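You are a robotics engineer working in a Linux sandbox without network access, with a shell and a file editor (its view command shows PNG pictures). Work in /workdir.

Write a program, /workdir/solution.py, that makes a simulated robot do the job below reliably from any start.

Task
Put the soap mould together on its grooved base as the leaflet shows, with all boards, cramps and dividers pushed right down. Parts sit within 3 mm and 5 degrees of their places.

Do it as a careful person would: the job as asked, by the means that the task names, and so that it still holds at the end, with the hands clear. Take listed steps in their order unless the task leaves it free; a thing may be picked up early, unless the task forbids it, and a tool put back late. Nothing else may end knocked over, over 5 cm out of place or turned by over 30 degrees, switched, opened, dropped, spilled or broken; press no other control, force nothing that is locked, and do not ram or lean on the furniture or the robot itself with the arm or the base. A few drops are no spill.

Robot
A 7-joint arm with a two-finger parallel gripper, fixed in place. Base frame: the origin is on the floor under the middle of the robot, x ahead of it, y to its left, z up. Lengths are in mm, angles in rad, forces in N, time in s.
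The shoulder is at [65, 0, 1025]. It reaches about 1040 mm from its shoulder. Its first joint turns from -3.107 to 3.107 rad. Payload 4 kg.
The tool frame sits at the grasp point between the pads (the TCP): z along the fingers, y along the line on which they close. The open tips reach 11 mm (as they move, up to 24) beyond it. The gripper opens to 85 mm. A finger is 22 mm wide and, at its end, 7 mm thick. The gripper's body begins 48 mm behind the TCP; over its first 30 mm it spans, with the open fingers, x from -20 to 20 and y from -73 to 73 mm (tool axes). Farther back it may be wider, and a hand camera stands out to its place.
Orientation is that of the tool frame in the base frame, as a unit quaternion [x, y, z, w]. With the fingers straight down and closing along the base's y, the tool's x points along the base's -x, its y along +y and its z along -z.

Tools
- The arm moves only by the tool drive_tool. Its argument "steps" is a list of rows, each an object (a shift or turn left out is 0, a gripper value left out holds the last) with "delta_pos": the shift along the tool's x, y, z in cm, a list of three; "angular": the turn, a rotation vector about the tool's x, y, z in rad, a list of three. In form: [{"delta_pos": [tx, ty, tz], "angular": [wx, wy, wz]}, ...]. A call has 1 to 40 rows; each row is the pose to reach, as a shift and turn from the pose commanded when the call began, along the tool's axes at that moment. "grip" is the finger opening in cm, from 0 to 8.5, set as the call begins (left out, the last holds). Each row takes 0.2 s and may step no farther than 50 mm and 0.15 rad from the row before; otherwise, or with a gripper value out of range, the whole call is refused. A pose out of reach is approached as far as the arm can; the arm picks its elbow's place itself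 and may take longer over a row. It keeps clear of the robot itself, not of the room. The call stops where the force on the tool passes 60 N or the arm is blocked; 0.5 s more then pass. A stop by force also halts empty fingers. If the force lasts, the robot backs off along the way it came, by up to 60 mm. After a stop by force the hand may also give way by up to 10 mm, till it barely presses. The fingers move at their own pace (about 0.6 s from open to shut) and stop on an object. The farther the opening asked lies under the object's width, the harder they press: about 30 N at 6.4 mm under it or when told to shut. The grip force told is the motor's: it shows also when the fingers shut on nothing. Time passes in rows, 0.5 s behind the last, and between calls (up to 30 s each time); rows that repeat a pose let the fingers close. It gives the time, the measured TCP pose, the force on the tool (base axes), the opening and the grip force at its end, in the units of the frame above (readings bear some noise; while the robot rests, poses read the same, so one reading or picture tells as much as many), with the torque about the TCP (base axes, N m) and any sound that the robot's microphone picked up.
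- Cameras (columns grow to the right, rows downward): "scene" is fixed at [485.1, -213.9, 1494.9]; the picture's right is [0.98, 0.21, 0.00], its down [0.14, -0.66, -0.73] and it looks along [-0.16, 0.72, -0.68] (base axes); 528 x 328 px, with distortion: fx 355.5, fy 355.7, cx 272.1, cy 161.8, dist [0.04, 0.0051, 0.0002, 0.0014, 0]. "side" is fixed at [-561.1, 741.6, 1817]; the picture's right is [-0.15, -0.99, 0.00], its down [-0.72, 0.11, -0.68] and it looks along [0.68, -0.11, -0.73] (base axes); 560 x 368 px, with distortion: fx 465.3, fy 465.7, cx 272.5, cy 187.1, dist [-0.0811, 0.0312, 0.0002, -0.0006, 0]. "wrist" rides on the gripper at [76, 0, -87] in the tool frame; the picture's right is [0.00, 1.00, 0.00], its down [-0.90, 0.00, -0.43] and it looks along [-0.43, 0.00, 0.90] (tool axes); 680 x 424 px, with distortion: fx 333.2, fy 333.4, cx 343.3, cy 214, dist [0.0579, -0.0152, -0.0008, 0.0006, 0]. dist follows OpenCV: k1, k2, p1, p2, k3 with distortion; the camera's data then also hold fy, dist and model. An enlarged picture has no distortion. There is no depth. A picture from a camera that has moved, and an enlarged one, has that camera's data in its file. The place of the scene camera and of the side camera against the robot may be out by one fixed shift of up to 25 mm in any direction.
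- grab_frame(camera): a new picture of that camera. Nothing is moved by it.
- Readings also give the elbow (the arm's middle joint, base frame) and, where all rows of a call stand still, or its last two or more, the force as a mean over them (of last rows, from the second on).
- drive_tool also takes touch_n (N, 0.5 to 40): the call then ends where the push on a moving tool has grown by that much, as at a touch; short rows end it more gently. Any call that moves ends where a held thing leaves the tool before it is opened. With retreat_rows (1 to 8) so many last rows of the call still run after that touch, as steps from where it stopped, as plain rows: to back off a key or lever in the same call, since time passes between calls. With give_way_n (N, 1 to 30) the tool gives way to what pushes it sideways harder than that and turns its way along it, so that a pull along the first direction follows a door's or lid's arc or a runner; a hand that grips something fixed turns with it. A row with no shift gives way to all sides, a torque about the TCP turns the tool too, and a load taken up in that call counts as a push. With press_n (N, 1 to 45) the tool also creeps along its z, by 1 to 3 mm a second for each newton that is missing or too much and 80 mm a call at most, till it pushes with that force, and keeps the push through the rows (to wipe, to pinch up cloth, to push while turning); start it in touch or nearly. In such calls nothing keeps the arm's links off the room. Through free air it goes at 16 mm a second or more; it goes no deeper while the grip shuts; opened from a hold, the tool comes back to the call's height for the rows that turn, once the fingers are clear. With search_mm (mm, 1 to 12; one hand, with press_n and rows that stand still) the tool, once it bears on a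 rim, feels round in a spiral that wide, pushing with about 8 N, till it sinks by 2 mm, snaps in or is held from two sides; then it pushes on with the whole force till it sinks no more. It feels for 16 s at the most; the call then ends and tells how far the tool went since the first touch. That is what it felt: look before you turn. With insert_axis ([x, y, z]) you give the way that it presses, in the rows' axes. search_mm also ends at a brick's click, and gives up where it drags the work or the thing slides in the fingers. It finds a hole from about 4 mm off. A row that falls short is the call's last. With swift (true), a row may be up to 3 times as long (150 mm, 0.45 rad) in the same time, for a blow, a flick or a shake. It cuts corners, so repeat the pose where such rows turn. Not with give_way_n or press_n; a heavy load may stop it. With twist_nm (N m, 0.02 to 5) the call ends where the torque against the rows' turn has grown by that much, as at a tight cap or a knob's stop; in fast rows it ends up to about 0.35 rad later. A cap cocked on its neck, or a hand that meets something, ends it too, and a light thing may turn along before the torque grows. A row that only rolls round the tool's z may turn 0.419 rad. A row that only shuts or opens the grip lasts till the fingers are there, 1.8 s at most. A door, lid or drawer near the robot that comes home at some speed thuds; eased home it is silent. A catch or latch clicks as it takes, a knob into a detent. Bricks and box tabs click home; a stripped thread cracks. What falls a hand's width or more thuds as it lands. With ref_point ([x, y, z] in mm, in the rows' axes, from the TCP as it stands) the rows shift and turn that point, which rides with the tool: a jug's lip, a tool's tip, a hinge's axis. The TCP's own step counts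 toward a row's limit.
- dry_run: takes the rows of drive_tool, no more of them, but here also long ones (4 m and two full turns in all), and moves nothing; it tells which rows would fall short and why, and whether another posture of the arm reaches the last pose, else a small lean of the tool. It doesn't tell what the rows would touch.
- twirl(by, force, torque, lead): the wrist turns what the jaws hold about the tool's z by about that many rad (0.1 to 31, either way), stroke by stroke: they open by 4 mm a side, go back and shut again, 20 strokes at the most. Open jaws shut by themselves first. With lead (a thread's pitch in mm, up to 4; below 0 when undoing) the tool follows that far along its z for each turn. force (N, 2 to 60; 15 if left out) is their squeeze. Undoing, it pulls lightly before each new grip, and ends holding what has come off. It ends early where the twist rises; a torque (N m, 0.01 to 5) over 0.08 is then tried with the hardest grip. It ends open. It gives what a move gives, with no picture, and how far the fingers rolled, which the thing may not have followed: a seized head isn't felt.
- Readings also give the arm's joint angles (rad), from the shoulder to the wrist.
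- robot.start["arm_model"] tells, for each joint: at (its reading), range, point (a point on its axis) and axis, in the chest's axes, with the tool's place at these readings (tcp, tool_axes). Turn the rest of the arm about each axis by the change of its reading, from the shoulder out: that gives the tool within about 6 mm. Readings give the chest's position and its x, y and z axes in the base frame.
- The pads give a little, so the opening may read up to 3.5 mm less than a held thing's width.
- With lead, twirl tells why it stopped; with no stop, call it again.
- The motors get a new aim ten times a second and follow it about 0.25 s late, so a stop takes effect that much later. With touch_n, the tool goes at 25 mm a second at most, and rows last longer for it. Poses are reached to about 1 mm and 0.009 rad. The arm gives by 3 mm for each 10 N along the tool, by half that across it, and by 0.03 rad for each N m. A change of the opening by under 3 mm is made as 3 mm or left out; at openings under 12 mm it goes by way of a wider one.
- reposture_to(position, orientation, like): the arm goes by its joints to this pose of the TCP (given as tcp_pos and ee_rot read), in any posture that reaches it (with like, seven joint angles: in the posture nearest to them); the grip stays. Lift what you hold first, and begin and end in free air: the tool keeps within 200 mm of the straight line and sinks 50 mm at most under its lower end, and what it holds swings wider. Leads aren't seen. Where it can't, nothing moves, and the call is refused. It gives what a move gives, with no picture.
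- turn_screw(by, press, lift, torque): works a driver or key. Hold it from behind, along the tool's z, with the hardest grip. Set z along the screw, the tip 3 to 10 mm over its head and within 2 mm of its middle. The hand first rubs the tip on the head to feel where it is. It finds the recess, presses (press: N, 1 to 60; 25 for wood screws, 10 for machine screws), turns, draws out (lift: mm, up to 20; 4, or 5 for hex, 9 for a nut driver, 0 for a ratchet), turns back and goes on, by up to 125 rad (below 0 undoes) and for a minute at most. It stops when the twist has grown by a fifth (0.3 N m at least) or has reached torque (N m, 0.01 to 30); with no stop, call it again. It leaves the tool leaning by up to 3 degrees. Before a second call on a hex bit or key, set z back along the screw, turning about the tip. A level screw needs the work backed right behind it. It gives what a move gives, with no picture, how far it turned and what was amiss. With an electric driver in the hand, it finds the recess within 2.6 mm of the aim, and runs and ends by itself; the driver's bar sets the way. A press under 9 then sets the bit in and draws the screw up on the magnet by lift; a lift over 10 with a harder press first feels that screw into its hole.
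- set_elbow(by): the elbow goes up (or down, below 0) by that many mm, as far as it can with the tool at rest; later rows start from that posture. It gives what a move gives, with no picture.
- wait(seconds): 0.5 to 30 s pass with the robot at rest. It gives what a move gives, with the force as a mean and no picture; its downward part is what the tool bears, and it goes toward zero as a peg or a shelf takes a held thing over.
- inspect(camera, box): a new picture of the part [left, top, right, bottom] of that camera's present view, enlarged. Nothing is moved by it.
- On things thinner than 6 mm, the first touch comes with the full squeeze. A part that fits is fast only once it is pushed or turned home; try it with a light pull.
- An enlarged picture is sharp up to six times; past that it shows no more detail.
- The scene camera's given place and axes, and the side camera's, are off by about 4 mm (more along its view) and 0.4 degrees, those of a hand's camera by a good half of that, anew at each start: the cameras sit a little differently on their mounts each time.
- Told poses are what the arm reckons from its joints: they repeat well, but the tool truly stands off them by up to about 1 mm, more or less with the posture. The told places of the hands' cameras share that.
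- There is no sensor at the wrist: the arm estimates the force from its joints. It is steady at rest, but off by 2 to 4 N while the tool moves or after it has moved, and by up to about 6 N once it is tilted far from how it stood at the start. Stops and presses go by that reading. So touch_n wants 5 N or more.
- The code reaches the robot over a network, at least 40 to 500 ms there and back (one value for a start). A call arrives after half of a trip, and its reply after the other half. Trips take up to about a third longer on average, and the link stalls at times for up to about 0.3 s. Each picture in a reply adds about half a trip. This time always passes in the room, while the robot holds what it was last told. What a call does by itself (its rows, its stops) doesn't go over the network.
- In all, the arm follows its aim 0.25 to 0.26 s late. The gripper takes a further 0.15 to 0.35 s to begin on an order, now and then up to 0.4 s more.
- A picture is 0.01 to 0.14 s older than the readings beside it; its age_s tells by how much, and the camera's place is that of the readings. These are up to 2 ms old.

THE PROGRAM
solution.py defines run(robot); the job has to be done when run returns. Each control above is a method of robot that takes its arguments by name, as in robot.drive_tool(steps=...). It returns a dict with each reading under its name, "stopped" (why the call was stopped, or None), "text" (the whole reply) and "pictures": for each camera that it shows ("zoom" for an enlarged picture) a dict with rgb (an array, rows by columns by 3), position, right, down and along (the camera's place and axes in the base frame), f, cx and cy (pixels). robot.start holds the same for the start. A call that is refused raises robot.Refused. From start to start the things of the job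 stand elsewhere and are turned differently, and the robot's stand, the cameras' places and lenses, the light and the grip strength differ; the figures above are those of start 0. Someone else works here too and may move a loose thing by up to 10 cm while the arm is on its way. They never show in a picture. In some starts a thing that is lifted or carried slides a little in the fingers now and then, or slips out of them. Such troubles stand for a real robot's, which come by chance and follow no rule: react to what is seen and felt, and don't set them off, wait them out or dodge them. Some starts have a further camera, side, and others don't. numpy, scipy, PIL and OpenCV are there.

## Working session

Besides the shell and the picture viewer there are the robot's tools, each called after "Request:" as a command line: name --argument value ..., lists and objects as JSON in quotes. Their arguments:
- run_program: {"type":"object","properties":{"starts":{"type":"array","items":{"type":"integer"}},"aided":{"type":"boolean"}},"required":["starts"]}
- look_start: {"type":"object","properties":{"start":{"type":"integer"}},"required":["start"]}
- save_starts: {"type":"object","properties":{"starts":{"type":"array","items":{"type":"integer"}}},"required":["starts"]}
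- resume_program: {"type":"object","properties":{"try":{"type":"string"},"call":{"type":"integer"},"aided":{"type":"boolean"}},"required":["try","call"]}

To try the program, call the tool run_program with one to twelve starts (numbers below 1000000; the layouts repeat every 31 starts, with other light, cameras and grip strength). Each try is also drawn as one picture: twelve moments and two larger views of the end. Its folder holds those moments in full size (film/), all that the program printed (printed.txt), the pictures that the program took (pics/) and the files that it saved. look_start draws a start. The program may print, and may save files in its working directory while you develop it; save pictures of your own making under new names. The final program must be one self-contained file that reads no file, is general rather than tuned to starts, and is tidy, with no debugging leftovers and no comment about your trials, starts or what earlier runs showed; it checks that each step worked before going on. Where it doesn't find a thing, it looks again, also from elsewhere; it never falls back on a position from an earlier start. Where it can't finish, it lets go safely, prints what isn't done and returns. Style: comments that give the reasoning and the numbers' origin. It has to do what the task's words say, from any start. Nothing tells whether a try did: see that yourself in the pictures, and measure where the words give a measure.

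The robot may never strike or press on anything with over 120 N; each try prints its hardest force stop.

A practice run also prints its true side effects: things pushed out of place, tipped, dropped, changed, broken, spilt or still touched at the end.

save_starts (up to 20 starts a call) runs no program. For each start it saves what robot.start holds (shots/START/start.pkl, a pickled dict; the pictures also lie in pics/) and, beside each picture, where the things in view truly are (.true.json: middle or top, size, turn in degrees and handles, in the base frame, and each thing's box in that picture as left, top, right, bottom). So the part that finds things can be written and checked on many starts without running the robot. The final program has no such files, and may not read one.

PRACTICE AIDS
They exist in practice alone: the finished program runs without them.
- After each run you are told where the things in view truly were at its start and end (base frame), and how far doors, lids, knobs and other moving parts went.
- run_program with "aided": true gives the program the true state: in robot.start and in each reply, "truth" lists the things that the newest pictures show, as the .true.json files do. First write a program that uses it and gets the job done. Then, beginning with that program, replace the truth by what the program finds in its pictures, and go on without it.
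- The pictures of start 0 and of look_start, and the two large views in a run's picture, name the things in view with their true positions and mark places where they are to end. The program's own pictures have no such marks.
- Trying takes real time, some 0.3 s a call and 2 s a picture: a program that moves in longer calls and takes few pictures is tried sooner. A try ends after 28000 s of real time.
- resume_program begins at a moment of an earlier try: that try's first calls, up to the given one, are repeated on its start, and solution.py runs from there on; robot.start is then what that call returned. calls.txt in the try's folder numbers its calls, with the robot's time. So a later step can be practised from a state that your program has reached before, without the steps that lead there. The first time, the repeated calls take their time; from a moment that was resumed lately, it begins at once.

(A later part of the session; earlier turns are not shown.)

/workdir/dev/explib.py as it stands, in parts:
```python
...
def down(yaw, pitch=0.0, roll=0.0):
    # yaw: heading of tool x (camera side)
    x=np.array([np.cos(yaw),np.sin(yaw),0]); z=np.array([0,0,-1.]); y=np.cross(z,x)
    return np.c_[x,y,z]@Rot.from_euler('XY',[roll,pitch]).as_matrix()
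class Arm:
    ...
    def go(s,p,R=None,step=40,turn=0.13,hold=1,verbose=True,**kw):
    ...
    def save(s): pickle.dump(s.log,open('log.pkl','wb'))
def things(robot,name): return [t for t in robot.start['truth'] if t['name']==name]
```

```bash
cd /workdir; cat runs/*_start8/printed.txt
```

```text
-- 0 2 {} -0.2 -0.1 -0.7 |  1   3   0
-0.5  0.1  0.0 |  3   3  -4   vs cmd  [1.052, 0.871, 0.515, 1.134, -0.414, 1.234, 0.223]
-0.5  0.1 -0.3 |  3   3  -1   vs cmd  [1.052, 0.873, 0.515, 1.136, -0.414, 1.229, 0.225]
-0.6  0.3 -0.4 |  3   3  -1   vs cmd  [1.052, 0.874, 0.513, 1.14, -0.415, 1.225, 0.225]
-0.2  0.3 -0.5 |  3   3  -4   vs cmd  [1.052, 0.876, 0.511, 1.143, -0.415, 1.22, 0.227]
-0.5  0.2 -0.5 |  3   3  -4   vs cmd  [1.052, 0.88, 0.511, 1.145, -0.415, 1.216, 0.227]
-0.5  0.1 -0.5 |  3   3  -4   vs cmd  [1.052, 0.88, 0.51, 1.148, -0.417, 1.211, 0.227]
-0.5  0.0  0.3 |  3   3  -4   vs cmd  [1.051, 0.881, 0.51, 1.15, -0.417, 1.208, 0.229]
-0.1  0.2 -0.1 |  3   3  -4   vs cmd  [1.051, 0.885, 0.508, 1.152, -0.417, 1.203, 0.229]
-- 0.7 2 {}  0.0  0.2 -0.1 |  3   3  -4
 0.4 -0.1  0.6 | -3  -3   2   vs cmd   0.4  0.0  0.6 | -1  -1  -0
-0.4 -0.1  0.1 | -2  -1   3   vs cmd  -0.1 -0.0  0.1 | -2  -1   2
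-0.4 -0.2 -0.1 | -3   1   2   vs cmd  -0.4 -0.2 -0.1 | -4   1   3
 0.0  0.3 -0.2 | -3   1   2   vs cmd  -0.3  0.2 -0.2 | -6   1   5
-0.2  0.0  0.7 |  6   2  -6   vs cmd  -0.5  0.1  0.7 |  1   3  -1
 0.7  0.4 -0.5 | -3   1   3   vs cmd   0.3  0.5 -0.5 | -4   4   3
-0.5 -0.3  0.3 | -3   1   3   vs cmd  -0.4  0.1  0.3 | -6   4   6
 0.2 -0.1 -0.5 |  3  -3  -3   vs cmd  -0.1  0.0 -0.5 | -1   1   1
-- 0 2 {} -0.2  0.4 -0.2 |  4  -2  -0
-0.4  0.1 -0.7 |  4  -2  -0   vs cmd  [1.192, 0.946, 0.859, 1.147, -0.688, 1.323, -1.185]
-0.1  0.4 -0.1 |  4  -2  -0   vs cmd  [1.192, 0.948, 0.857, 1.15, -0.689, 1.319, -1.185]
-0.2  0.5  0.2 |  6  -2  -0   vs cmd  [1.19, 0.949, 0.855, 1.152, -0.689, 1.314, -1.183]
-0.1  0.3  0.3 |  6  -2  -0   vs cmd  [1.19, 0.951, 0.855, 1.154, -0.691, 1.311, -1.182]
-0.3  0.1  0.3 |  4  -2  -0   vs cmd  [1.19, 0.953, 0.853, 1.157, -0.691, 1.307, -1.182]
 0.1  0.3  0.1 |  4  -2  -0   vs cmd  [1.19, 0.955, 0.852, 1.159, -0.693, 1.304, -1.18]
-0.2  0.4 -0.2 |  4  -2  -0   vs cmd  [1.19, 0.958, 0.85, 1.162, -0.695, 1.299, -1.18]
-0.1  0.2 -0.2 |  4  -2  -0   vs cmd  [1.19, 0.96, 0.848, 1.164, -0.695, 1.293, -1.178]
-- 0.7 2 {} -0.1  0.2 -0.1 |  4  -2  -0
-0.7 -0.1 -0.2 | -3   3  -0   vs cmd  -0.8  0.0 -0.2 | -0   2  -1
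 0.4  0.2  0.0 | -3   3  -2   vs cmd  -0.2  0.3  0.0 | -2   5  -3
-0.1  0.5 -0.1 |  0  -4  -0   vs cmd  -0.4  0.7 -0.1 | -1  -1  -3
 0.3 -0.8 -0.3 |  0  -4  -0   vs cmd  -0.1 -0.2 -0.3 | -1  -4  -3
 0.0  0.6 -0.1 | -4   2  -0   vs cmd  -0.1  0.6 -0.1 | -5  -1  -3
 0.0 -0.3  0.0 |  4   5   8   vs cmd  -0.1  0.1  0.0 |  0   3   5
 0.0 -0.4 -0.1 | -0  -6  -0   vs cmd  -0.1 -0.2 -0.1 | -1  -4   2
 0.1 -0.3  0.0 | -3   3  -2   vs cmd  -0.0 -0.4  0.0 | -4   1  -0
-- 0 6 {'step': 2, 'touch_n': 8} -0.4  0.3 -0.3 |  0   0  -0
 0.0  0.1 -0.4 |  0   0  -0   vs cmd  [1.183, 0.946, 0.836, 1.147, -0.67, 1.312, -1.194]
-0.1  0.0 -0.1 |  0   0  -0   vs cmd  [1.183, 0.951, 0.831, 1.154, -0.674, 1.3, -1.192]
-0.1  0.3  0.0 |  0   0  -0   vs cmd  [1.183, 0.958, 0.827, 1.161, -0.677, 1.288, -1.189]
-0.1  0.5 -0.2 |  0   0  -0   vs cmd  [1.182, 0.965, 0.824, 1.166, -0.681, 1.276, -1.185]
 0.1  0.2 -0.4 |  0   0  -0   vs cmd  [1.182, 0.972, 0.819, 1.175, -0.684, 1.262, -1.182]
 0.1 -0.2 -0.9 |  0   0  -0   vs cmd  [1.182, 0.979, 0.813, 1.182, -0.688, 1.25, -1.178]
-0.6  0.4 -0.2 |  0   0  -0   vs cmd  [1.182, 0.984, 0.81, 1.189, -0.691, 1.237, -1.176]
-0.5  0.6 -0.5 |  0   0   1   vs cmd  [1.187, 0.998, 0.824, 1.194, -0.712, 1.234, -1.164]
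-- 0.7 6 {'step': 2, 'touch_n': 8}  0.1  0.1 -0.3 |  0   0  -0
 0.0 -0.1 -0.4 |  0   0  -0   vs cmd   0.1 -0.0 -0.4 |  0   0  -1
-0.2 -0.1 -0.3 |  0   0  -0   vs cmd  -0.1 -0.1 -0.3 |  0   0  -1
 0.3  0.0 -0.3 |  0   0  -0   vs cmd   0.2 -0.1 -0.3 |  0   0  -2
-0.5  0.5 -0.1 |  0   0  -0   vs cmd  -0.4  0.4 -0.1 |  0   0  -2
-0.4 -0.5 -0.6 |  0   0  -0   vs cmd  -0.6 -0.2 -0.6 |  0   0  -2
 0.7 -0.3  0.4 |  0   0  -0   vs cmd   0.2 -0.4  0.4 |  0   0  -3
 0.1  0.2  0.1 |  0   0  -0   vs cmd   0.1 -0.1  0.1 |  0   0  -3
 0.1  0.1 -0.4 |  0   0  -0   vs cmd   0.2 -0.0 -0.4 |  0   0  -3
-- 0 4 {'step': 1.3, 'hold': 2} -0.1 -0.1 -0.2 |  0   0  -0
 0.5 -0.2  0.3 |  0   0  -0   vs cmd  [1.183, 0.942, 0.838, 1.143, -0.67, 1.318, -1.196]
-0.2  0.3 -0.3 |  0   0  -0   vs cmd  [1.183, 0.948, 0.834, 1.148, -0.672, 1.307, -1.194]
-0.2  0.3  0.0 |  0   0  -0   vs cmd  [1.183, 0.951, 0.833, 1.154, -0.674, 1.3, -1.192]
-0.2  0.4  0.0 |  0   0  -0   vs cmd  [1.183, 0.956, 0.829, 1.159, -0.677, 1.292, -1.19]
 0.1  0.6 -0.6 |  0   0  -0   vs cmd  [1.183, 0.962, 0.826, 1.162, -0.679, 1.283, -1.189]
-0.3  0.3  0.1 |  0   0  -0   vs cmd  [1.183, 0.963, 0.824, 1.169, -0.681, 1.274, -1.185]
 0.0  0.4  0.1 |  0   0  -0   vs cmd  [1.182, 0.969, 0.82, 1.173, -0.682, 1.267, -1.183]
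-0.2  0.2 -0.3 |  0   0  -0   vs cmd  [1.182, 0.974, 0.817, 1.178, -0.686, 1.258, -1.182]
```

```bash
cd /workdir; cat dev/explib.py > solution.py; cat >> solution.py <<'E'
def run(robot):
    a=Arm(robot)
    b=things(robot,'grooved mould base')[0]; c=np.array(b['centre']); z0=b['foot_top_z'][0]
    az=np.arctan2(c[1],c[0]-60)
    P=np.array([60+430*np.cos(az),430*np.sin(az),z0+300])
    a.go(P,down(az+np.pi/2),verbose=False)
    y=np.radians(b['yaw']); u=np.array([np.cos(y),np.sin(y),0]); v=np.array([-u[1],u[0],0])
    X=c+u*160-v*61; X[2]=z0+22
    R=down(0,0.445); p=X+[0,0,200]-R@[76,0,-87]
    a.go(p+[0,0,60],R,verbose=False)
    a.go(p,R,verbose=False)
    def pic(): a.pic((a.p-p,Rot.from_matrix(a.R@R.T).as_rotvec()),[258,161,428,267])
    pic(); a.go(a.p,verbose=False); pic()
    for d in [0.3]*4+[-0.3]*4+[2]*3+[-2]*3:
        a.go(a.p+[d,0,0],verbose=False,hold=0); pic()
    for d in [0.003]*4+[0.02,-0.032]:
        a.go(a.p,Rot.from_rotvec([0,0,d]).as_matrix()@a.R,verbose=False,hold=0); pic()
    a.save()
E
cat > dev/an1.py <<'E'
import pickle,cv2,numpy as np,sys
from scipy.spatial.transform import Rotation as Rot
np.set_printoptions(suppress=True,precision=2)
L=pickle.load(open(sys.argv[1]+'/log.pkl','rb'))
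def g(l):
    i=np.log(l['pic']['rgb'][:,:,0].astype(np.float32)+10); return cv2.GaussianBlur(i,(0,0),2)-cv2.GaussianBlur(i,(0,0),8)
ref=g(L[0]); P0=L[0]['pic']; RR=lambda P:np.c_[P['right'],P['down'],P['along']]
for l in L:
    P=l['pic']; k=200/P['f']; d=P['position']-P0['position']
    W=np.array([[1,0,-d@P['right']/k],[0,1,-d@P['down']/k]],np.float32)
    m=np.zeros(ref.shape,np.uint8); m[20:-20,20:-20]=1
    cc,W=cv2.findTransformECC(ref,g(l),W,cv2.MOTION_EUCLIDEAN,(3,200,1e-7),m,1)
    c=np.array([P['cx'],P['cy']]); s=W[:,:2]@c+W[:,2]-c
    t=-(s[0]*P['right']+s[1]*P['down'])*k
    print('cmd',l['tag'][0][:2],round(l['tag'][1][2]*1000,1),'toldcam',d,Rot.from_matrix(RR(P)@RR(P0).T).as_rotvec()*1000,'seen',t[:2],'%.1f'%(W[1,0]*1000),'tcp',np.array(l['tcp'])-L[0]['tcp'],round(cc,3))
E
```

```text
(no output)
```

Request:
run_program --starts '[8]' --aided true

```text
start 8: the program ran to its end; ended at 31 s after 46 calls; force stops 0; side effects: none; picture: runs/009_start8/film.png
truly, at the start (base frame, mm): grooved mould base middle [473.0, 441.0, 751.0], turned -45.0 degrees; long mould side middle [321.0, 600.0, 772.0], turned 42.0 degrees; short mould end middle [157.0, 582.0, 768.0], turned -40.0 degrees; dark wooden cramp middle [438.0, 212.0, 762.0], turned 40.0 degrees; long mould side middle [250.0, 610.0, 772.0], turned 42.0 degrees; short mould end middle [154.0, 678.0, 768.0], turned 109.0 degrees; dark wooden cramp middle [315.0, 398.0, 762.0], turned -143.0 degrees; long white divider middle [611.0, 179.0, 783.0], turned 26.0 degrees; short white divider middle [631.0, 139.0, 783.0], turned -64.0 degrees; short white divider middle [650.0, 98.0, 783.0], turned -64.0 degrees; short white divider middle [670.0, 58.0, 783.0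], turned -64.0 degrees
truly, at the end (base frame, mm): grooved mould base middle [473.0, 441.0, 751.0], turned -45.0 degrees; long mould side middle [321.0, 600.0, 772.0], turned 42.0 degrees; short mould end middle [157.0, 582.0, 768.0], turned -40.0 degrees; dark wooden cramp middle [438.0, 212.0, 762.0], turned 40.0 degrees; long mould side middle [250.0, 610.0, 772.0], turned 42.0 degrees; short mould end middle [154.0, 678.0, 768.0], turned 109.0 degrees; dark wooden cramp middle [315.0, 398.0, 762.0], turned -143.0 degrees; long white divider middle [611.0, 179.0, 783.0], turned 26.0 degrees; short white divider middle [631.0, 139.0, 783.0], turned -64.0 degrees; short white divider middle [650.0, 98.0, 783.0], turned -64.0 degrees; short white divider middle [670.0, 58.0, 783.0], turned -64.0 degrees; divider holder middle [641.0, 118.0, 755.0], turned -64.0 degrees
```

```bash
cd /workdir; python3 dev/an1.py $(ls -d runs/* | tail -1)
```

```text
cmd [0. 0.] 0.0 toldcam [0. 0. 0.] [ 0.  0. -0.] seen [-0.  0.] -0.0 tcp [0. 0. 0.] 1.0
cmd [0. 0.] 0.0 toldcam [-0.1 -0.1 -0.1] [0.3 0.1 0.3] seen [-0.05  0.04] 0.2 tcp [0.  0.  0.1] 0.989
cmd [0.3 0. ] 0.0 toldcam [-0.1 -0.1 -0.2] [0.2 0.1 0.2] seen [-0.05  0.02] 0.3 tcp [0. 0. 0.] 0.988
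cmd [0.6 0. ] 0.0 toldcam [ 1.1  0.5 -0.3] [0.2 0.1 0.4] seen [0.91 0.3 ] -0.9 tcp [0.8 0.3 0. ] 0.979
cmd [0.9 0. ] 0.0 toldcam [ 1.1  0.5 -0.2] [0.3 0.1 0.5] seen [0.87 0.34] -0.8 tcp [0.8 0.3 0. ] 0.979
cmd [1.2 0. ] 0.0 toldcam [ 1.1  0.5 -0.2] [0.3  0.05 0.4 ] seen [0.88 0.32] -1.0 tcp [0.7 0.3 0. ] 0.979
cmd [0.9 0. ] 0.0 toldcam [ 1.1  0.5 -0.3] [0.2 0.1 0.5] seen [0.86 0.31] -0.6 tcp [0.7 0.3 0. ] 0.979
cmd [0.6 0. ] 0.0 toldcam [ 1.1  0.5 -0.3] [0.2 0.1 0.5] seen [0.85 0.32] -0.8 tcp [0.8 0.3 0. ] 0.979
cmd [0.3 0. ] 0.0 toldcam [ 1.1  0.5 -0.2] [0.2 0.1 0.5] seen [0.87 0.33] -0.8 tcp [0.7 0.3 0. ] 0.98
cmd [0. 0.] 0.0 toldcam [-0.2  0.  -0.1] [0.2 0.6 0.4] seen [-0.09  0.03] 0.1 tcp [-0.2 -0.2  0.3] 0.987
cmd [2. 0.] 0.0 toldcam [ 1.9  0.4 -0.1] [-0.3  0.5  0.5] seen [1.78 0.25] -1.8 tcp [ 2.3  0.2 -0.1] 0.972
cmd [4. 0.] 0.0 toldcam [4.  0.2 0.1] [0.1 0.3 0.4] seen [4.06 0.06] -4.3 tcp [4.1 0.1 0.2] 0.962
cmd [6. 0.] 0.0 toldcam [ 6.2  0.  -0.8] [0.4 0.2 0. ] seen [6.16 0.17] -6.2 tcp [6.3 0.1 0. ] 0.943
cmd [4. 0.] 0.0 toldcam [ 4.1  0.9 -0.8] [0.2 0.  0.3] seen [4.04 0.68] -3.1 tcp [ 4.3  0.7 -0.5] 0.957
cmd [2. 0.] 0.0 toldcam [ 2.5 -0.1 -0.7] [0.4 0.4 0.2] seen [ 2.19 -0.06] -0.7 tcp [ 2.6 -0.3 -0.5] 0.975
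cmd [0. 0.] 0.0 toldcam [-0.1  0.3 -0.6] [0.   0.55 0.1 ] seen [0.07 0.22] 1.0 tcp [ 0.1  0.  -0.4] 0.986
cmd [0. 0.] 3.0 toldcam [ 0.   0.4 -0.6] [0.1  0.55 0.1 ] seen [0.15 0.33] 0.5 tcp [ 0.2  0.2 -0.4] 0.985
cmd [0. 0.] 6.0 toldcam [-0.1  0.6 -0.6] [-0.1  0.7  8.8] seen [0.08 0.48] 9.5 tcp [ 0.2  0.  -0.5] 0.985
cmd [0. 0.] 9.0 toldcam [ 0.   0.6 -0.5] [-0.   0.6  8.9] seen [0.13 0.55] 9.5 tcp [ 0.2  0.1 -0.3] 0.985
cmd [0. 0.] 12.0 toldcam [-0.1  0.6 -0.6] [-0.   0.6  8.9] seen [0.11 0.54] 9.5 tcp [ 0.2  0.1 -0.4] 0.984
cmd [0. 0.] 32.0 toldcam [0.  1.5 0.4] [-0.11  0.42 32.8 ] seen [-0.03  1.33] 30.4 tcp [0.1 0.4 0.4] 0.98
cmd [0. 0.] -0.0 toldcam [0.2 0.6 0. ] [-0.   0.7  6.5] seen [0.11 0.26] 4.7 tcp [0.2 0.  0.3] 0.986
```

```bash
cd /workdir; cat dev/explib.py > solution.py; cat >> solution.py <<'E'
def run(robot):
    a=Arm(robot)
    R=down(np.radians(110)); p=np.array([470,440,950.])
    a.go(p+[0,0,60],R,verbose=False)
    a.go(p,R,verbose=False)
    def pic():
        a.pic((a.p-p,Rot.from_matrix(a.R@R.T).as_rotvec(),p,R),[258,161,428,267]); a.log[-1]['pic'].pop('rgb')
    pic()
    rng=np.random.default_rng(0)
    for i in range(30):
        a.go(p+rng.normal(0,0.45,3),verbose=False,hold=0); pic()
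    for i in range(25):
        a.go(p+rng.normal(0,2,3),verbose=False,hold=0); pic()
    for i in range(25):
        a.go(p,Rot.from_rotvec(rng.normal(0,0.004,3)).as_matrix()@R,verbose=False,hold=0); pic()
    for i in range(20):
        a.go(p,Rot.from_rotvec(rng.normal(0,0.015,3)).as_matrix()@R,verbose=False,hold=0); pic()
    a.save()
E
cat > dev/an2.py <<'E'
import pickle,cv2,numpy as np,sys,glob
from scipy.spatial.transform import Rotation as Rot
RR=lambda P:np.c_[P['right'],P['down'],P['along']]
M=[];t=[]
for f in glob.glob('shots/*/start.pkl'):
    s=pickle.load(open(f,'rb')); P=s['pictures']['wrist']; m=s['arm_model']
    R=np.array(s['chest axes']).T@np.array(m['tool_axes']).T
    M.append(Rot.from_matrix(R.T@RR(P))); t.append(R.T@(P['position']-s['tcp_pos']))
M=Rot.concatenate(M); print(M.mean().as_matrix().round(4),(M*M.mean().inv()).as_rotvec().std(0),np.mean(t,0),np.std(t,0))
M=M.mean().as_matrix(); t=np.mean(t,0)
L=pickle.load(open(sys.argv[1]+'/log.pkl','rb'))
f=lambda v:' '.join('%5.1f'%x for x in v)
for i,l in enumerate(L):
    dp,dw,p,R=l['tag']; P=l['pic']; Rt=RR(P)@M.T; x=P['position']-Rt@t-p; w=Rot.from_matrix(Rt@R.T).as_rotvec()*1000
    if i==0: x0,w0=x,w
    if i<56: print(f(dp),'|',f(x),'|',f(x-x0),'| %.1f'%np.linalg.norm(x-x0),'|',f(l['tcp']-p-x))
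    else: print(f(dw*1000),'|',f(w),'|',f(w-w0),'| %.1f'%np.linalg.norm(w-w0),'|',f(x))
    x0,w0=x,w
E
```

```text
(no output)
```

Request:
run_program --starts '[8]' --aided true

```text
start 8: the program ran to its end; ended at 113 s after 203 calls; force stops 0; side effects: none; picture: runs/010_start8/film.png
truly, at the start (base frame, mm): grooved mould base middle [473.0, 441.0, 751.0], turned -45.0 degrees; long mould side middle [321.0, 600.0, 772.0], turned 42.0 degrees; short mould end middle [157.0, 582.0, 768.0], turned -40.0 degrees; dark wooden cramp middle [438.0, 212.0, 762.0], turned 40.0 degrees; long mould side middle [250.0, 610.0, 772.0], turned 42.0 degrees; short mould end middle [154.0, 678.0, 768.0], turned 109.0 degrees; dark wooden cramp middle [315.0, 398.0, 762.0], turned -143.0 degrees; long white divider middle [611.0, 179.0, 783.0], turned 26.0 degrees; short white divider middle [631.0, 139.0, 783.0], turned -64.0 degrees; short white divider middle [650.0, 98.0, 783.0], turned -64.0 degrees; short white divider middle [670.0, 58.0, 783.0], turned -64.0 degrees
truly, at the end (base frame, mm): grooved mould base middle [473.0, 441.0, 751.0], turned -45.0 degrees; long mould side middle [321.0, 600.0, 772.0], turned 42.0 degrees; short mould end middle [157.0, 582.0, 768.0], turned -40.0 degrees; dark wooden cramp middle [438.0, 212.0, 762.0], turned 40.0 degrees; long mould side middle [250.0, 610.0, 772.0], turned 42.0 degrees; short mould end middle [154.0, 678.0, 768.0], turned 109.0 degrees; dark wooden cramp middle [315.0, 398.0, 762.0], turned -143.0 degrees; long white divider middle [611.0, 179.0, 783.0], turned 26.0 degrees; short white divider middle [631.0, 139.0, 783.0], turned -64.0 degrees; short white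 divider middle [650.0, 98.0, 783.0], turned -64.0 degrees; short white divider middle [670.0, 58.0, 783.0], turned -64.0 degrees; leaflet middle [596.0, 744.0, 873.0], turned -43.0 degrees; divider holder middle [641.0, 118.0, 755.0], turned -64.0 degrees
```

```bash
cd /workdir; python3 dev/an2.py $(ls -d runs/* | tail -1)
```

```text
[[-1.000e-04 -9.027e-01 -4.303e-01]
 [ 1.000e+00 -1.000e-04 -1.000e-04]
 [ 0.000e+00 -4.303e-01  9.027e-01]] [0.00100099 0.0007897  0.00083311] [ 75.41761476   0.41997437 -87.50884914] [0.20772474 0.12617145 0.14560069]
  0.0   0.0   0.0 |   0.2   0.4   0.5 |   0.0   0.0   0.0 | 0.0 |  -0.4   0.1  -0.5
  0.1  -0.1   0.3 |   0.2   0.3   0.6 |  -0.0  -0.1   0.2 | 0.2 |  -0.4   0.1  -0.4
  0.0  -0.2   0.2 |   0.2   0.3   0.7 |  -0.0   0.0   0.0 | 0.0 |  -0.4   0.1  -0.6
  0.6   0.4  -0.3 |   0.2   0.3   0.7 |   0.0  -0.0   0.0 | 0.0 |  -0.4   0.1  -0.5
 -0.6  -0.3   0.0 |  -0.3   0.1   0.6 |  -0.5  -0.3  -0.0 | 0.5 |  -0.3   0.2  -0.2
 -1.0  -0.1  -0.6 |  -1.4  -0.4  -0.9 |  -1.1  -0.4  -1.6 | 2.0 |  -0.2  -0.0  -0.4
 -0.3  -0.2  -0.1 |  -0.3   0.0   0.2 |   1.1   0.4   1.1 | 1.6 |   0.2   0.1  -0.2
  0.2   0.5  -0.1 |   0.6   0.2   0.3 |   0.9   0.2   0.1 | 0.9 |  -0.1   0.2  -0.2
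  0.6  -0.3   0.2 |   1.2  -0.9   0.1 |   0.6  -1.1  -0.1 | 1.2 |  -0.4   0.2  -0.3
  0.4   0.0  -0.3 |   1.1  -0.8   0.1 |  -0.1   0.1   0.0 | 0.1 |  -0.4   0.2  -0.2
 -0.4  -0.2   0.1 |  -0.3  -0.2   0.3 |  -1.3   0.6   0.1 | 1.5 |  -0.4   0.4  -0.5
 -0.5  -0.1  -0.1 |  -0.2  -0.2   0.3 |   0.1   0.0   0.0 | 0.1 |  -0.3   0.3  -0.4
  0.2   0.1   0.2 |  -0.2  -0.2   0.3 |   0.0   0.0   0.0 | 0.0 |  -0.3   0.3  -0.5
 -0.3  -0.1   0.4 |  -0.2  -0.2   0.3 |   0.0   0.0   0.0 | 0.0 |  -0.3   0.3  -0.5
  0.7  -0.6   0.7 |   0.3  -1.0   0.3 |   0.5  -0.8   0.1 | 0.9 |  -0.3   0.1  -0.3
  0.6   0.4   0.1 |   0.6   0.3  -0.0 |   0.3   1.3  -0.4 | 1.3 |  -0.1   0.4  -0.2
 -0.1   0.7   0.9 |  -0.3  -0.1   1.2 |  -0.9  -0.4   1.3 | 1.6 |  -0.3   0.4   0.1
  0.8   0.6   0.2 |   0.7  -0.0   0.2 |   0.9   0.1  -1.1 | 1.4 |  -0.2   0.3  -0.5
 -0.5  -0.0   0.3 |  -0.6  -0.6   0.2 |  -1.2  -0.6  -0.0 | 1.3 |  -0.4   0.4  -0.5
 -0.6   0.2   0.2 |  -0.4  -0.6   0.1 |   0.2  -0.0  -0.1 | 0.2 |  -0.5   0.3  -0.4
  0.3  -0.5  -0.3 |   0.8  -1.0   0.0 |   1.2  -0.4  -0.0 | 1.2 |  -0.3   0.1  -0.0
 -0.2  -0.5   0.8 |  -0.3  -1.4   1.2 |  -1.0  -0.5   1.2 | 1.6 |  -0.0   0.4  -0.2
 -0.2   0.1  -0.1 |  -0.7  -0.6  -0.0 |  -0.5   0.8  -1.3 | 1.6 |  -0.2   0.5  -0.3
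  0.7   0.6   0.3 |   0.6  -0.1   0.1 |   1.3   0.5   0.1 | 1.4 |  -0.2   0.1  -0.4
 -1.0   0.0   0.3 |  -0.7  -0.5   0.1 |  -1.3  -0.4   0.0 | 1.3 |  -0.1   0.5  -0.4
  0.5  -0.3   0.8 |   0.9  -0.9   1.0 |   1.5  -0.4   1.0 | 1.9 |   0.0   0.2  -0.0
 -0.6  -0.3   0.4 |  -1.3  -0.7   0.8 |  -2.1   0.2  -0.3 | 2.2 |  -0.0   0.3  -0.3
  0.0   0.9   0.1 |  -0.2  -0.5  -0.5 |   1.1   0.2  -1.3 | 1.7 |   0.2   0.2  -0.2
 -0.3  -0.2  -0.5 |  -0.2  -0.5  -0.2 |  -0.1   0.0   0.4 | 0.4 |   0.1   0.2  -0.1
 -0.6   0.3   0.3 |  -0.2  -0.5  -0.4 |  -0.0  -0.0  -0.2 | 0.2 |   0.1   0.2  -0.0
  0.6  -0.3   0.8 |   0.5  -1.4   0.8 |   0.7  -0.9   1.2 | 1.6 |  -0.2   0.2  -0.0
 -0.6   3.1  -0.9 |  -0.8   1.8  -1.2 |  -1.3   3.2  -2.1 | 4.0 |  -0.1   0.6  -0.3
 -1.5   0.5   2.1 |  -0.8  -0.4   2.4 |   0.0  -2.2   3.7 | 4.3 |  -0.3   0.2   0.2
  0.3  -1.2  -2.7 |   0.0  -2.5  -2.8 |   0.9  -2.1  -5.2 | 5.6 |  -0.4   0.3  -0.1
 -2.8   1.0   2.0 |  -3.2   0.2   2.2 |  -3.2   2.7   5.0 | 6.5 |  -0.0  -0.1  -0.7
 -0.3  -2.1   1.7 |  -0.1  -3.1   2.0 |   3.0  -3.3  -0.2 | 4.5 |  -0.4   0.3  -0.0
 -2.6  -1.4   1.2 |  -2.4  -2.2   1.9 |  -2.3   0.9  -0.2 | 2.5 |  -0.1  -0.0  -0.5
 -4.5   0.8  -1.2 |  -4.8   0.3  -0.9 |  -2.4   2.5  -2.8 | 4.4 |  -0.4   0.2  -0.1
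  0.2  -0.2   0.4 |  -0.1  -1.0  -0.0 |   4.7  -1.3   0.9 | 4.9 |   0.7   1.0   0.3
  1.4  -1.5   2.8 |   1.5  -2.3   2.9 |   1.6  -1.3   2.9 | 3.6 |  -0.1   0.0  -0.2
  1.5   1.7   2.3 |   1.4   0.7   2.5 |  -0.1   3.1  -0.4 | 3.1 |  -0.2   0.4  -0.2
  1.6   1.7   0.2 |   1.2   0.9   0.0 |  -0.2   0.1  -2.5 | 2.5 |  -0.0   0.2   0.3
 -2.9  -0.3  -1.5 |  -3.3  -1.2  -1.3 |  -4.5  -2.1  -1.3 | 5.1 |  -0.3   0.2  -0.3
 -2.8   0.5  -1.1 |  -3.5  -0.4  -0.8 |  -0.2   0.9   0.4 | 1.0 |  -0.0   0.5  -0.3
 -2.1  -2.1   0.5 |  -1.9  -3.2   0.7 |   1.6  -2.9   1.6 | 3.6 |  -0.1  -0.1  -0.2
  0.7   2.6  -0.0 |   0.4   1.5  -0.3 |   2.3   4.7  -1.1 | 5.4 |  -0.0   0.2   0.0
  2.1   2.8   2.3 |   1.8   2.2   2.4 |   1.3   0.7   2.8 | 3.2 |  -0.3   0.1  -0.0
 -4.7   2.5   0.7 |  -4.7   1.8   0.6 |  -6.4  -0.4  -1.9 | 6.7 |  -0.3   0.1  -0.1
  0.8   0.7   0.8 |   0.1  -0.4   0.8 |   4.8  -2.2   0.3 | 5.3 |   0.2   0.4  -0.5
  0.6  -0.7  -3.8 |   0.5  -1.8  -4.0 |   0.4  -1.4  -4.8 | 5.0 |  -0.1   0.4  -0.4
 -0.2  -1.6   2.2 |  -0.3  -1.9   2.9 |  -0.8  -0.2   6.9 | 7.0 |  -0.4   0.3  -0.0
 -0.6   0.2  -1.7 |  -1.1  -1.0  -1.7 |  -0.8   0.9  -4.6 | 4.8 |  -0.3   0.2  -0.4
 -1.0  -0.0  -3.0 |  -0.9  -0.9  -2.4 |   0.2   0.2  -0.8 | 0.8 |  -0.3   0.1  -0.1
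  0.6  -0.2  -2.4 |  -0.0  -0.6  -2.6 |   0.9   0.3  -0.2 | 1.0 |  -0.1   0.1  -0.2
 -4.8   1.0  -0.6 |  -4.9   0.6  -0.4 |  -4.8   1.2   2.3 | 5.5 |  -0.0  -0.0  -0.0
 -1.1  -0.5   3.6 |  -1.4  -1.9   3.5 |   3.5  -2.5   3.9 | 5.8 |  -0.1   0.3  -0.2
 -0.2   0.3  -5.9 |  -3.9   0.8  -5.9 |  -0.3  -0.0  -8.6 | 8.7 |  -0.3  -1.1   0.5
  6.6   3.7   4.3 |   5.0   3.7   3.0 |   8.9   2.9   9.0 | 13.0 |  -0.1  -0.8   0.4
  0.2   3.7   1.5 |  -3.1   0.3   2.8 |  -8.1  -3.4  -0.2 | 8.8 |  -0.2  -0.6   0.5
  2.5  -0.6  -5.9 |  -3.5   0.2  -6.1 |  -0.4  -0.1  -9.0 | 9.0 |  -0.3  -0.8   0.6
  4.1  -7.7  -1.0 |  -0.1  -7.8   2.9 |   3.4  -8.0   9.0 | 12.5 |  -0.6  -0.6   0.4
 -0.8  -4.2   2.5 |  -0.5  -7.6   2.7 |  -0.4   0.3  -0.2 | 0.5 |  -0.6  -0.8   0.2
 -0.8  -1.7   2.1 |  -3.5   0.5   2.7 |  -3.1   8.0   0.0 | 8.6 |  -0.0  -0.7   0.3
 -1.9   5.6   1.4 |  -3.3   0.3   2.8 |   0.2  -0.2   0.1 | 0.3 |  -0.2  -0.6   0.5
 -1.9  -7.8  -5.2 |  -0.3  -7.7  -5.7 |   3.0  -8.0  -8.5 | 12.1 |  -0.4  -0.8   0.7
  4.3  -0.2  -1.1 |  -3.4   0.5   2.8 |  -3.1   8.2   8.5 | 12.2 |  -0.2  -0.9   0.5
  6.6  -5.1  -2.3 |   8.3  -4.6   2.4 |  11.7  -5.1  -0.4 | 12.8 |  -0.0  -0.8  -0.2
 -1.9   2.3  -2.7 |  -3.7   0.7   2.5 | -12.0   5.3   0.2 | 13.1 |  -0.2  -0.9  -0.2
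 -2.5  -6.4   2.9 |  -3.2   0.3   2.6 |   0.5  -0.3   0.1 | 0.6 |  -0.1  -0.9   0.1
  3.2  -1.9   0.7 |  -3.4   0.4   2.7 |  -0.2   0.0   0.0 | 0.2 |  -0.1  -0.9   0.0
 -5.2  -1.9   5.5 |  -3.3   0.4   2.6 |   0.0  -0.0  -0.0 | 0.1 |  -0.1  -0.9   0.0
  0.5   9.2  -3.1 |  -6.8   8.8   2.5 |  -3.4   8.4  -0.2 | 9.1 |   0.0  -0.8  -0.2
  2.3  -0.8   2.3 |  -3.1   0.4   2.3 |   3.6  -8.4  -0.2 | 9.1 |  -0.1  -0.7  -0.1
 -0.0  -2.2  -3.5 |  -3.3   0.6   2.2 |  -0.2   0.2  -0.1 | 0.3 |   0.1  -0.7  -0.3
 12.3  -0.3  -8.1 |   8.3  -4.7  -6.4 |  11.6  -5.3  -8.6 | 15.4 |  -0.1  -0.9   0.2
 -2.6   2.7  -2.0 |  -3.4   0.9   2.5 | -11.8   5.7   8.9 | 15.8 |   0.2  -0.6   0.0
  5.4   4.0  -0.6 |   4.6   3.5   2.6 |   8.0   2.6   0.1 | 8.4 |   0.3  -0.7   0.3
 -1.9  -4.0  -2.8 |  -3.4   0.0   2.2 |  -8.0  -3.5  -0.4 | 8.7 |   0.1  -0.8   0.3
 -5.9   4.8   6.4 |  -6.9   9.0  11.1 |  -3.5   9.0   8.9 | 13.1 |   0.1  -0.8   0.1
 -5.0  -4.7  -7.1 |  -7.2  -5.0  -3.9 |  -0.3 -13.9 -14.9 | 20.4 |   0.1  -1.2   0.2
 -3.9 -12.4  -4.6 |  -3.6 -14.2  -3.5 |   3.5  -9.2   0.4 | 9.9 |   0.1  -0.8   0.6
 19.5  -5.2  12.8 |  12.6  -7.0  14.2 |  16.3   7.1  17.7 | 25.1 |   0.0  -0.9   0.1
 -7.3  26.4   3.0 |  -8.6  26.5   5.5 | -21.3  33.5  -8.7 | 40.7 |  -0.7  -0.9  -0.2
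 -5.7  38.3  -4.9 | -11.9  35.1  -3.4 |  -3.3   8.6  -8.9 | 12.8 |  -0.1  -0.9   0.1
-18.3   3.0  -0.6 | -19.1   4.6  -3.4 |  -7.2 -30.6   0.0 | 31.4 |  -0.4  -0.7  -0.1
 16.0 -13.8  12.1 |  14.3 -17.5  14.5 |  33.3 -22.0  17.9 | 43.8 |  -0.4  -0.7  -0.1
 12.8 -10.0   2.4 |  11.6  -9.5   5.0 |  -2.7   8.0  -9.5 | 12.7 |  -0.2  -0.7   0.2
-12.5  35.2 -10.6 | -14.7  35.2  -9.1 | -26.3  44.7 -14.1 | 53.8 |   0.1  -1.1  -0.1
 -6.8 -16.0  -5.2 |  -9.3 -19.1  -1.6 |   5.4 -54.3   7.5 | 55.1 |  -0.4  -0.7   0.2
 -0.1  11.5  -9.2 |  -4.2   8.9  -9.6 |   5.0  28.0  -8.1 | 29.6 |   0.5  -0.6   0.2
 -2.8 -21.2 -12.4 |  -2.4 -19.6  -9.6 |   1.8 -28.6   0.1 | 28.6 |   0.0  -0.6   0.5
 41.3  15.6 -11.7 |  39.9  15.4 -11.9 |  42.3  35.0  -2.3 | 55.0 |  -0.5  -1.4  -0.5
-20.1 -14.6  -0.3 | -23.4 -10.8   3.7 | -63.3 -26.3  15.6 | 70.3 |   0.0  -0.5   0.1
  0.5 -11.2 -19.3 |  -3.9 -12.7 -14.6 |  19.5  -1.9 -18.3 | 26.8 |  -0.1  -1.0   0.5
 21.3   6.8  -5.6 |  14.2   4.1  -5.3 |  18.1  16.9   9.3 | 26.4 |  -0.3  -0.6  -0.2
 -3.3  -7.9 -44.0 |  -8.6  -7.8 -42.8 | -22.9 -12.0 -37.5 | 45.5 |  -0.3  -0.6  -0.2
  1.7 -16.1 -15.0 |  -4.2 -16.7 -16.5 |   4.4  -8.9  26.3 | 28.1 |  -0.1  -0.6   0.4
 -9.6  11.0 -17.6 | -14.4   8.6 -16.5 | -10.2  25.3  -0.1 | 27.3 |  -0.0  -0.5   0.1
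-21.5   9.6  11.3 | -25.4  12.8   9.8 | -11.0   4.2  26.4 | 28.9 |   0.1  -0.3   0.6
-14.4   8.4  -4.4 | -14.7   8.9   0.7 |  10.7  -4.0  -9.2 | 14.6 |  -0.0  -0.5  -0.3
  4.5 -18.9  12.5 |   4.8 -18.3  18.1 |  19.6 -27.1  17.5 | 37.7 |  -0.1  -0.6  -0.3
```

```bash
cd /workdir; cat dev/explib.py > solution.py; cat >> solution.py <<'E'
def run(robot):
    a=Arm(robot)
    R=down(np.radians(110)); p=np.array([470,440,950.])
    a.go(p+[0,0,60],R,verbose=False)
    a.go(p,R,verbose=False)
    def pic():
        a.pic((a.p-p,Rot.from_matrix(a.R@R.T).as_rotvec(),p,R),[258,161,428,267]); a.log[-1]['pic'].pop('rgb')
    pic()
    rng=np.random.default_rng(0)
    for i in range(12):
        a.p=p+rng.normal(0,0.6,3); a.R=Rot.from_rotvec(rng.normal(0,0.004,3)).as_matrix()@R
        a.last=robot.reposture_to(position=list(a.p),orientation=list(Rot.from_matrix(a.R).as_quat()),like=a.last['joint angles']); pic()
        print(a.last['time_s'],a.last['joint angles'])
        if i>=6:
            a.go(a.p-[0,0,12],step=3,verbose=False,touch_n=8); pic()
    print(a.last['text'])
    a.save()
E
cat > dev/an2.py <<'E'
import pickle,cv2,numpy as np,sys,glob
from scipy.spatial.transform import Rotation as Rot
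RR=lambda P:np.c_[P['right'],P['down'],P['along']]
M=np.array([[0,-.9027,-.4303],[1,0,0],[0,-.4303,.9027]]); t=np.array([75.5,0.2,-87.4])
L=pickle.load(open(sys.argv[1]+'/log.pkl','rb'))
f=lambda v:' '.join('%5.1f'%x for x in v)
for i,l in enumerate(L):
    dp,dw,p,R=l['tag']; P=l['pic']; Rt=RR(P)@M.T; x=P['position']-Rt@t-p; w=Rot.from_matrix(Rt@R.T).as_rotvec()*1000
    print(f(dp),'|',f(dw*1000),'| err',f(x-dp),'|',f(w-dw*1000))
E
```

```text
(no output)
```

Request:
run_program --starts '[8]' --aided true

```text
start 8: the program ran to its end; ended at 30 s after 39 calls; force stops 0; side effects: none; picture: runs/011_start8/film.png
truly, at the start (base frame, mm): grooved mould base middle [473.0, 441.0, 751.0], turned -45.0 degrees; long mould side middle [321.0, 600.0, 772.0], turned 42.0 degrees; short mould end middle [157.0, 582.0, 768.0], turned -40.0 degrees; dark wooden cramp middle [438.0, 212.0, 762.0], turned 40.0 degrees; long mould side middle [250.0, 610.0, 772.0], turned 42.0 degrees; short mould end middle [154.0, 678.0, 768.0], turned 109.0 degrees; dark wooden cramp middle [315.0, 398.0, 762.0], turned -143.0 degrees; long white divider middle [611.0, 179.0, 783.0], turned 26.0 degrees; short white divider middle [631.0, 139.0, 783.0], turned -64.0 degrees; short white divider middle [650.0, 98.0, 783.0], turned -64.0 degrees; short white divider middle [670.0, 58.0, 783.0], turned -64.0 degrees
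truly, at the end (base frame, mm): grooved mould base middle [473.0, 441.0, 751.0], turned -45.0 degrees; long mould side middle [321.0, 600.0, 772.0], turned 42.0 degrees; short mould end middle [157.0, 582.0, 768.0], turned -40.0 degrees; dark wooden cramp middle [438.0, 212.0, 762.0], turned 40.0 degrees; long mould side middle [250.0, 610.0, 772.0], turned 42.0 degrees; short mould end middle [154.0, 678.0, 768.0], turned 109.0 degrees; dark wooden cramp middle [315.0, 398.0, 762.0], turned -143.0 degrees; long white divider middle [611.0, 179.0, 783.0], turned 26.0 degrees; short white divider middle [631.0, 139.0, 783.0], turned -64.0 degrees; short white divider middle [650.0, 98.0, 783.0], turned -64.0 degrees; short white divider middle [670.0, 58.0, 783.0], turned -64.0 degrees; leaflet middle [596.0, 744.0, 873.0], turned -43.0 degrees; divider holder middle [641.0, 118.0, 755.0], turned -64.0 degrees
5.2 [0.944, 0.775, 0.278, 1.023, -0.194, 1.365, 1.218]
6.3 [0.942, 0.778, 0.276, 1.018, -0.194, 1.365, 1.218]
7.5 [0.946, 0.773, 0.276, 1.028, -0.194, 1.36, 1.216]
8.6 [0.922, 0.773, 0.236, 1.021, -0.171, 1.358, 1.206]
9.8 [0.908, 0.775, 0.195, 1.016, -0.136, 1.36, 1.183]
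11.0 [0.89, 0.768, 0.154, 1.023, -0.105, 1.354, 1.164]
12.2 [0.883, 0.768, 0.148, 1.023, -0.11, 1.351, 1.178]
15.3 [0.864, 0.78, 0.106, 1.0, -0.077, 1.372, 1.157]
18.3 [0.864, 0.778, 0.105, 0.998, -0.075, 1.372, 1.147]
21.6 [0.867, 0.77, 0.103, 1.016, -0.07, 1.356, 1.143]
24.6 [0.86, 0.773, 0.098, 1.009, -0.07, 1.368, 1.145]
27.7 [0.864, 0.782, 0.098, 0.991, -0.061, 1.379, 1.14]
time_s: 29.8
tcp_pos: [471.4, 440.8, 938.1]
ee_rot: [0.573, 0.82, -0.004, 0.003]
ft_force: [0.2, -2.4, -0.3]
moment: [0.36, 0.04, 0.07]
grip_width: 85.2
gripper_force: 0.0
joint angles: [0.864, 0.791, 0.094, 1.014, -0.061, 1.347, 1.14]
elbow: [258.9, 223.9, 1320.0]
joints allow a turn about the tool's z of: [4.712, -2.269]
chest position: [-0.2, 0.0, 1024.9]
chest axes: [[1.0, 0.0, 0.0], [0.0, 1.0, 0.0], [0.0, 0.0, 1.0]]
```

```bash
cd /workdir; python3 dev/an2.py $(ls -d runs/* | tail -1)
```

```text
  0.0   0.0   0.0 |   0.0   0.0   0.0 | err   0.4   0.4   0.6 |  -5.1   4.0   2.9
  0.1  -0.1   0.4 |   0.4  -2.1   1.4 | err  -0.2  -0.0   0.5 |  -2.3  -2.5   1.4
  0.8   0.6  -0.4 |  -5.1  -2.5   0.2 | err   0.4  -0.3  -0.1 |   2.9  -1.7   2.8
 -1.4  -0.1  -0.7 |  -2.9  -2.2  -1.3 | err   0.4   0.0   0.9 |   1.3  -2.6   4.0
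  0.2   0.6  -0.1 |   5.5  -2.7   1.4 | err   0.6  -0.5   0.7 |  -0.3   0.6   1.4
  0.5   0.1  -0.4 |  -3.7  -1.8   0.9 | err   0.6   0.3  -0.2 |   0.2  -2.9   1.5
 -0.6  -0.1  -0.1 |   2.2   0.9   1.4 | err  -0.2  -0.2   0.7 |  -5.2  -6.4   1.2
 -0.4  -0.1   0.5 |   6.0  -5.0   6.1 | err   0.8   0.1  -0.2 |  -0.9   2.9   5.4
 -0.4  -0.1 -11.5 |   6.0  -5.0   6.1 | err   0.2  -0.2   0.3 |  -1.0   3.4   5.3
  0.8   0.5   0.2 |  -1.3   5.8   7.8 | err   0.4  -0.6  -0.2 |  -5.5  -1.8   3.3
  0.8   0.5 -11.8 |  -1.3   5.8   7.8 | err   0.5  -0.4   0.3 |  -5.6  -1.8   3.8
  1.1   0.8   0.2 |  -4.8  -0.0   2.6 | err   0.2  -0.8   0.3 |  -1.3   3.5  -0.3
  1.1   0.8 -11.8 |  -4.8  -0.0   2.6 | err   0.6  -0.5   0.2 |  -2.0   3.7  -0.1
 -0.8   0.2   0.3 |   2.8  -4.7  -2.6 | err   0.5  -0.2   0.4 |  -6.1  -0.1   5.5
 -0.8   0.2 -11.7 |   2.8  -4.7  -2.6 | err   0.8  -0.2   0.2 |  -6.7   0.2   5.3
 -0.3  -0.7   1.0 |  -2.0   1.3  -1.0 | err   0.5  -0.8   0.3 |  -3.8   1.5   4.1
 -0.3  -0.7 -11.0 |  -2.0   1.3  -1.0 | err   0.3  -0.5   0.4 |  -4.5   2.1   3.9
  1.0   0.8   0.4 |  -8.8   0.2   2.7 | err   0.2  -0.4   0.2 |  -5.3  -0.4   0.6
  1.0   0.8 -11.6 |  -8.8   0.2   2.7 | err   0.5  -0.1   0.2 |  -5.4  -0.2   0.5
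```

```bash
cd /workdir; cat dev/explib.py > solution.py; cat >> solution.py <<'E'
def tw(v):
    T=np.eye(4); T[:3,:3]=Rot.from_rotvec(v[3:]).as_matrix(); T[:3,3]=v[:3]; return T
def run(robot):
    a=Arm(robot)
    R=down(np.radians(110)); p=np.array([470,440,950.])
    a.go(p+[0,0,60],R,verbose=False)
    a.go(p,R,verbose=False)
    def pic():
        a.pic((a.p-p,Rot.from_matrix(a.R@R.T).as_rotvec(),p,R),[258,161,428,267]); a.log[-1]['pic'].pop('rgb')
    pic()
    q=np.radians(.5)
    def seq(moves):
        T=np.eye(4); rows=[]
        for ax,n in moves:
            v=np.zeros(6); v[ax]=n*(1 if ax<3 else q); T=T@tw(v)
            rows+=[{'delta_pos':list(T[:3,3]/10),'angular':list(Rot.from_matrix(T[:3,:3]).as_rotvec())}]*2
        a.last=robot.drive_tool(steps=rows)
        a.p=a.p+a.R@T[:3,3]; a.R=a.R@T[:3,:3]; pic()
    for n in (2,-2,4,-4,1,-1): seq([(3,12),(4,n),(3,-12),(4,-n)])
    for n in (4,-4,8,-8,6,-6): seq([(3,n),(2,-6),(3,-n),(2,6)])
    for n in (4,-4,8,-8,6,-6): seq([(2,-6),(4,n),(2,6),(4,-n)])
    for n in (3,3,3,3,-6,3,3,-3,3): seq([(2,n)])
    a.save()
E
cat > dev/an3.py <<'E'
import pickle,cv2,numpy as np,sys,glob
from scipy.spatial.transform import Rotation as Rot
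RR=lambda P:np.c_[P['right'],P['down'],P['along']]
M=np.array([[0,-.9027,-.4303],[1,0,0],[0,-.4303,.9027]]); t=np.array([75.5,0.2,-87.4])
L=pickle.load(open(sys.argv[1]+'/log.pkl','rb'))
f=lambda v:' '.join('%5.1f'%x for x in v)
for i,l in enumerate(L):
    dp,dw,p,R=l['tag']; P=l['pic']; Rt=RR(P)@M.T; x=P['position']-Rt@t-p; w=Rot.from_matrix(Rt@R.T).as_rotvec()*1000
    c=np.array([dp,dw*1000,x,w])@R
    if i: print(' | '.join(f(v) for v in c-c0))
    c0=c
E
```

```text
(no output)
```

Request:
run_program --starts '[8]' --aided true

```text
start 8: the program ran to its end; ended at 61 s after 57 calls; force stops 0; side effects: none; picture: runs/012_start8/film.png
truly, at the start (base frame, mm): grooved mould base middle [473.0, 441.0, 751.0], turned -45.0 degrees; long mould side middle [321.0, 600.0, 772.0], turned 42.0 degrees; short mould end middle [157.0, 582.0, 768.0], turned -40.0 degrees; dark wooden cramp middle [438.0, 212.0, 762.0], turned 40.0 degrees; long mould side middle [250.0, 610.0, 772.0], turned 42.0 degrees; short mould end middle [154.0, 678.0, 768.0], turned 109.0 degrees; dark wooden cramp middle [315.0, 398.0, 762.0], turned -143.0 degrees; long white divider middle [611.0, 179.0, 783.0], turned 26.0 degrees; short white divider middle [631.0, 139.0, 783.0], turned -64.0 degrees; short white divider middle [650.0, 98.0, 783.0], turned -64.0 degrees; short white divider middle [670.0, 58.0, 783.0], turned -64.0 degrees
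truly, at the end (base frame, mm): grooved mould base middle [473.0, 441.0, 751.0], turned -45.0 degrees; long mould side middle [321.0, 600.0, 772.0], turned 42.0 degrees; short mould end middle [157.0, 582.0, 768.0], turned -40.0 degrees; dark wooden cramp middle [438.0, 212.0, 762.0], turned 40.0 degrees; long mould side middle [250.0, 610.0, 772.0], turned 42.0 degrees; short mould end middle [154.0, 678.0, 768.0], turned 109.0 degrees; dark wooden cramp middle [315.0, 398.0, 762.0], turned -143.0 degrees; long white divider middle [611.0, 179.0, 783.0], turned 26.0 degrees; short white divider middle [631.0, 139.0, 783.0], turned -64.0 degrees; short white divider middle [650.0, 98.0, 783.0], turned -64.0 degrees; short white divider middle [670.0, 58.0, 783.0], turned -64.0 degrees; leaflet middle [596.0, 744.0, 873.0], turned -43.0 degrees; divider holder middle [641.0, 118.0, 755.0], turned -64.0 degrees
```

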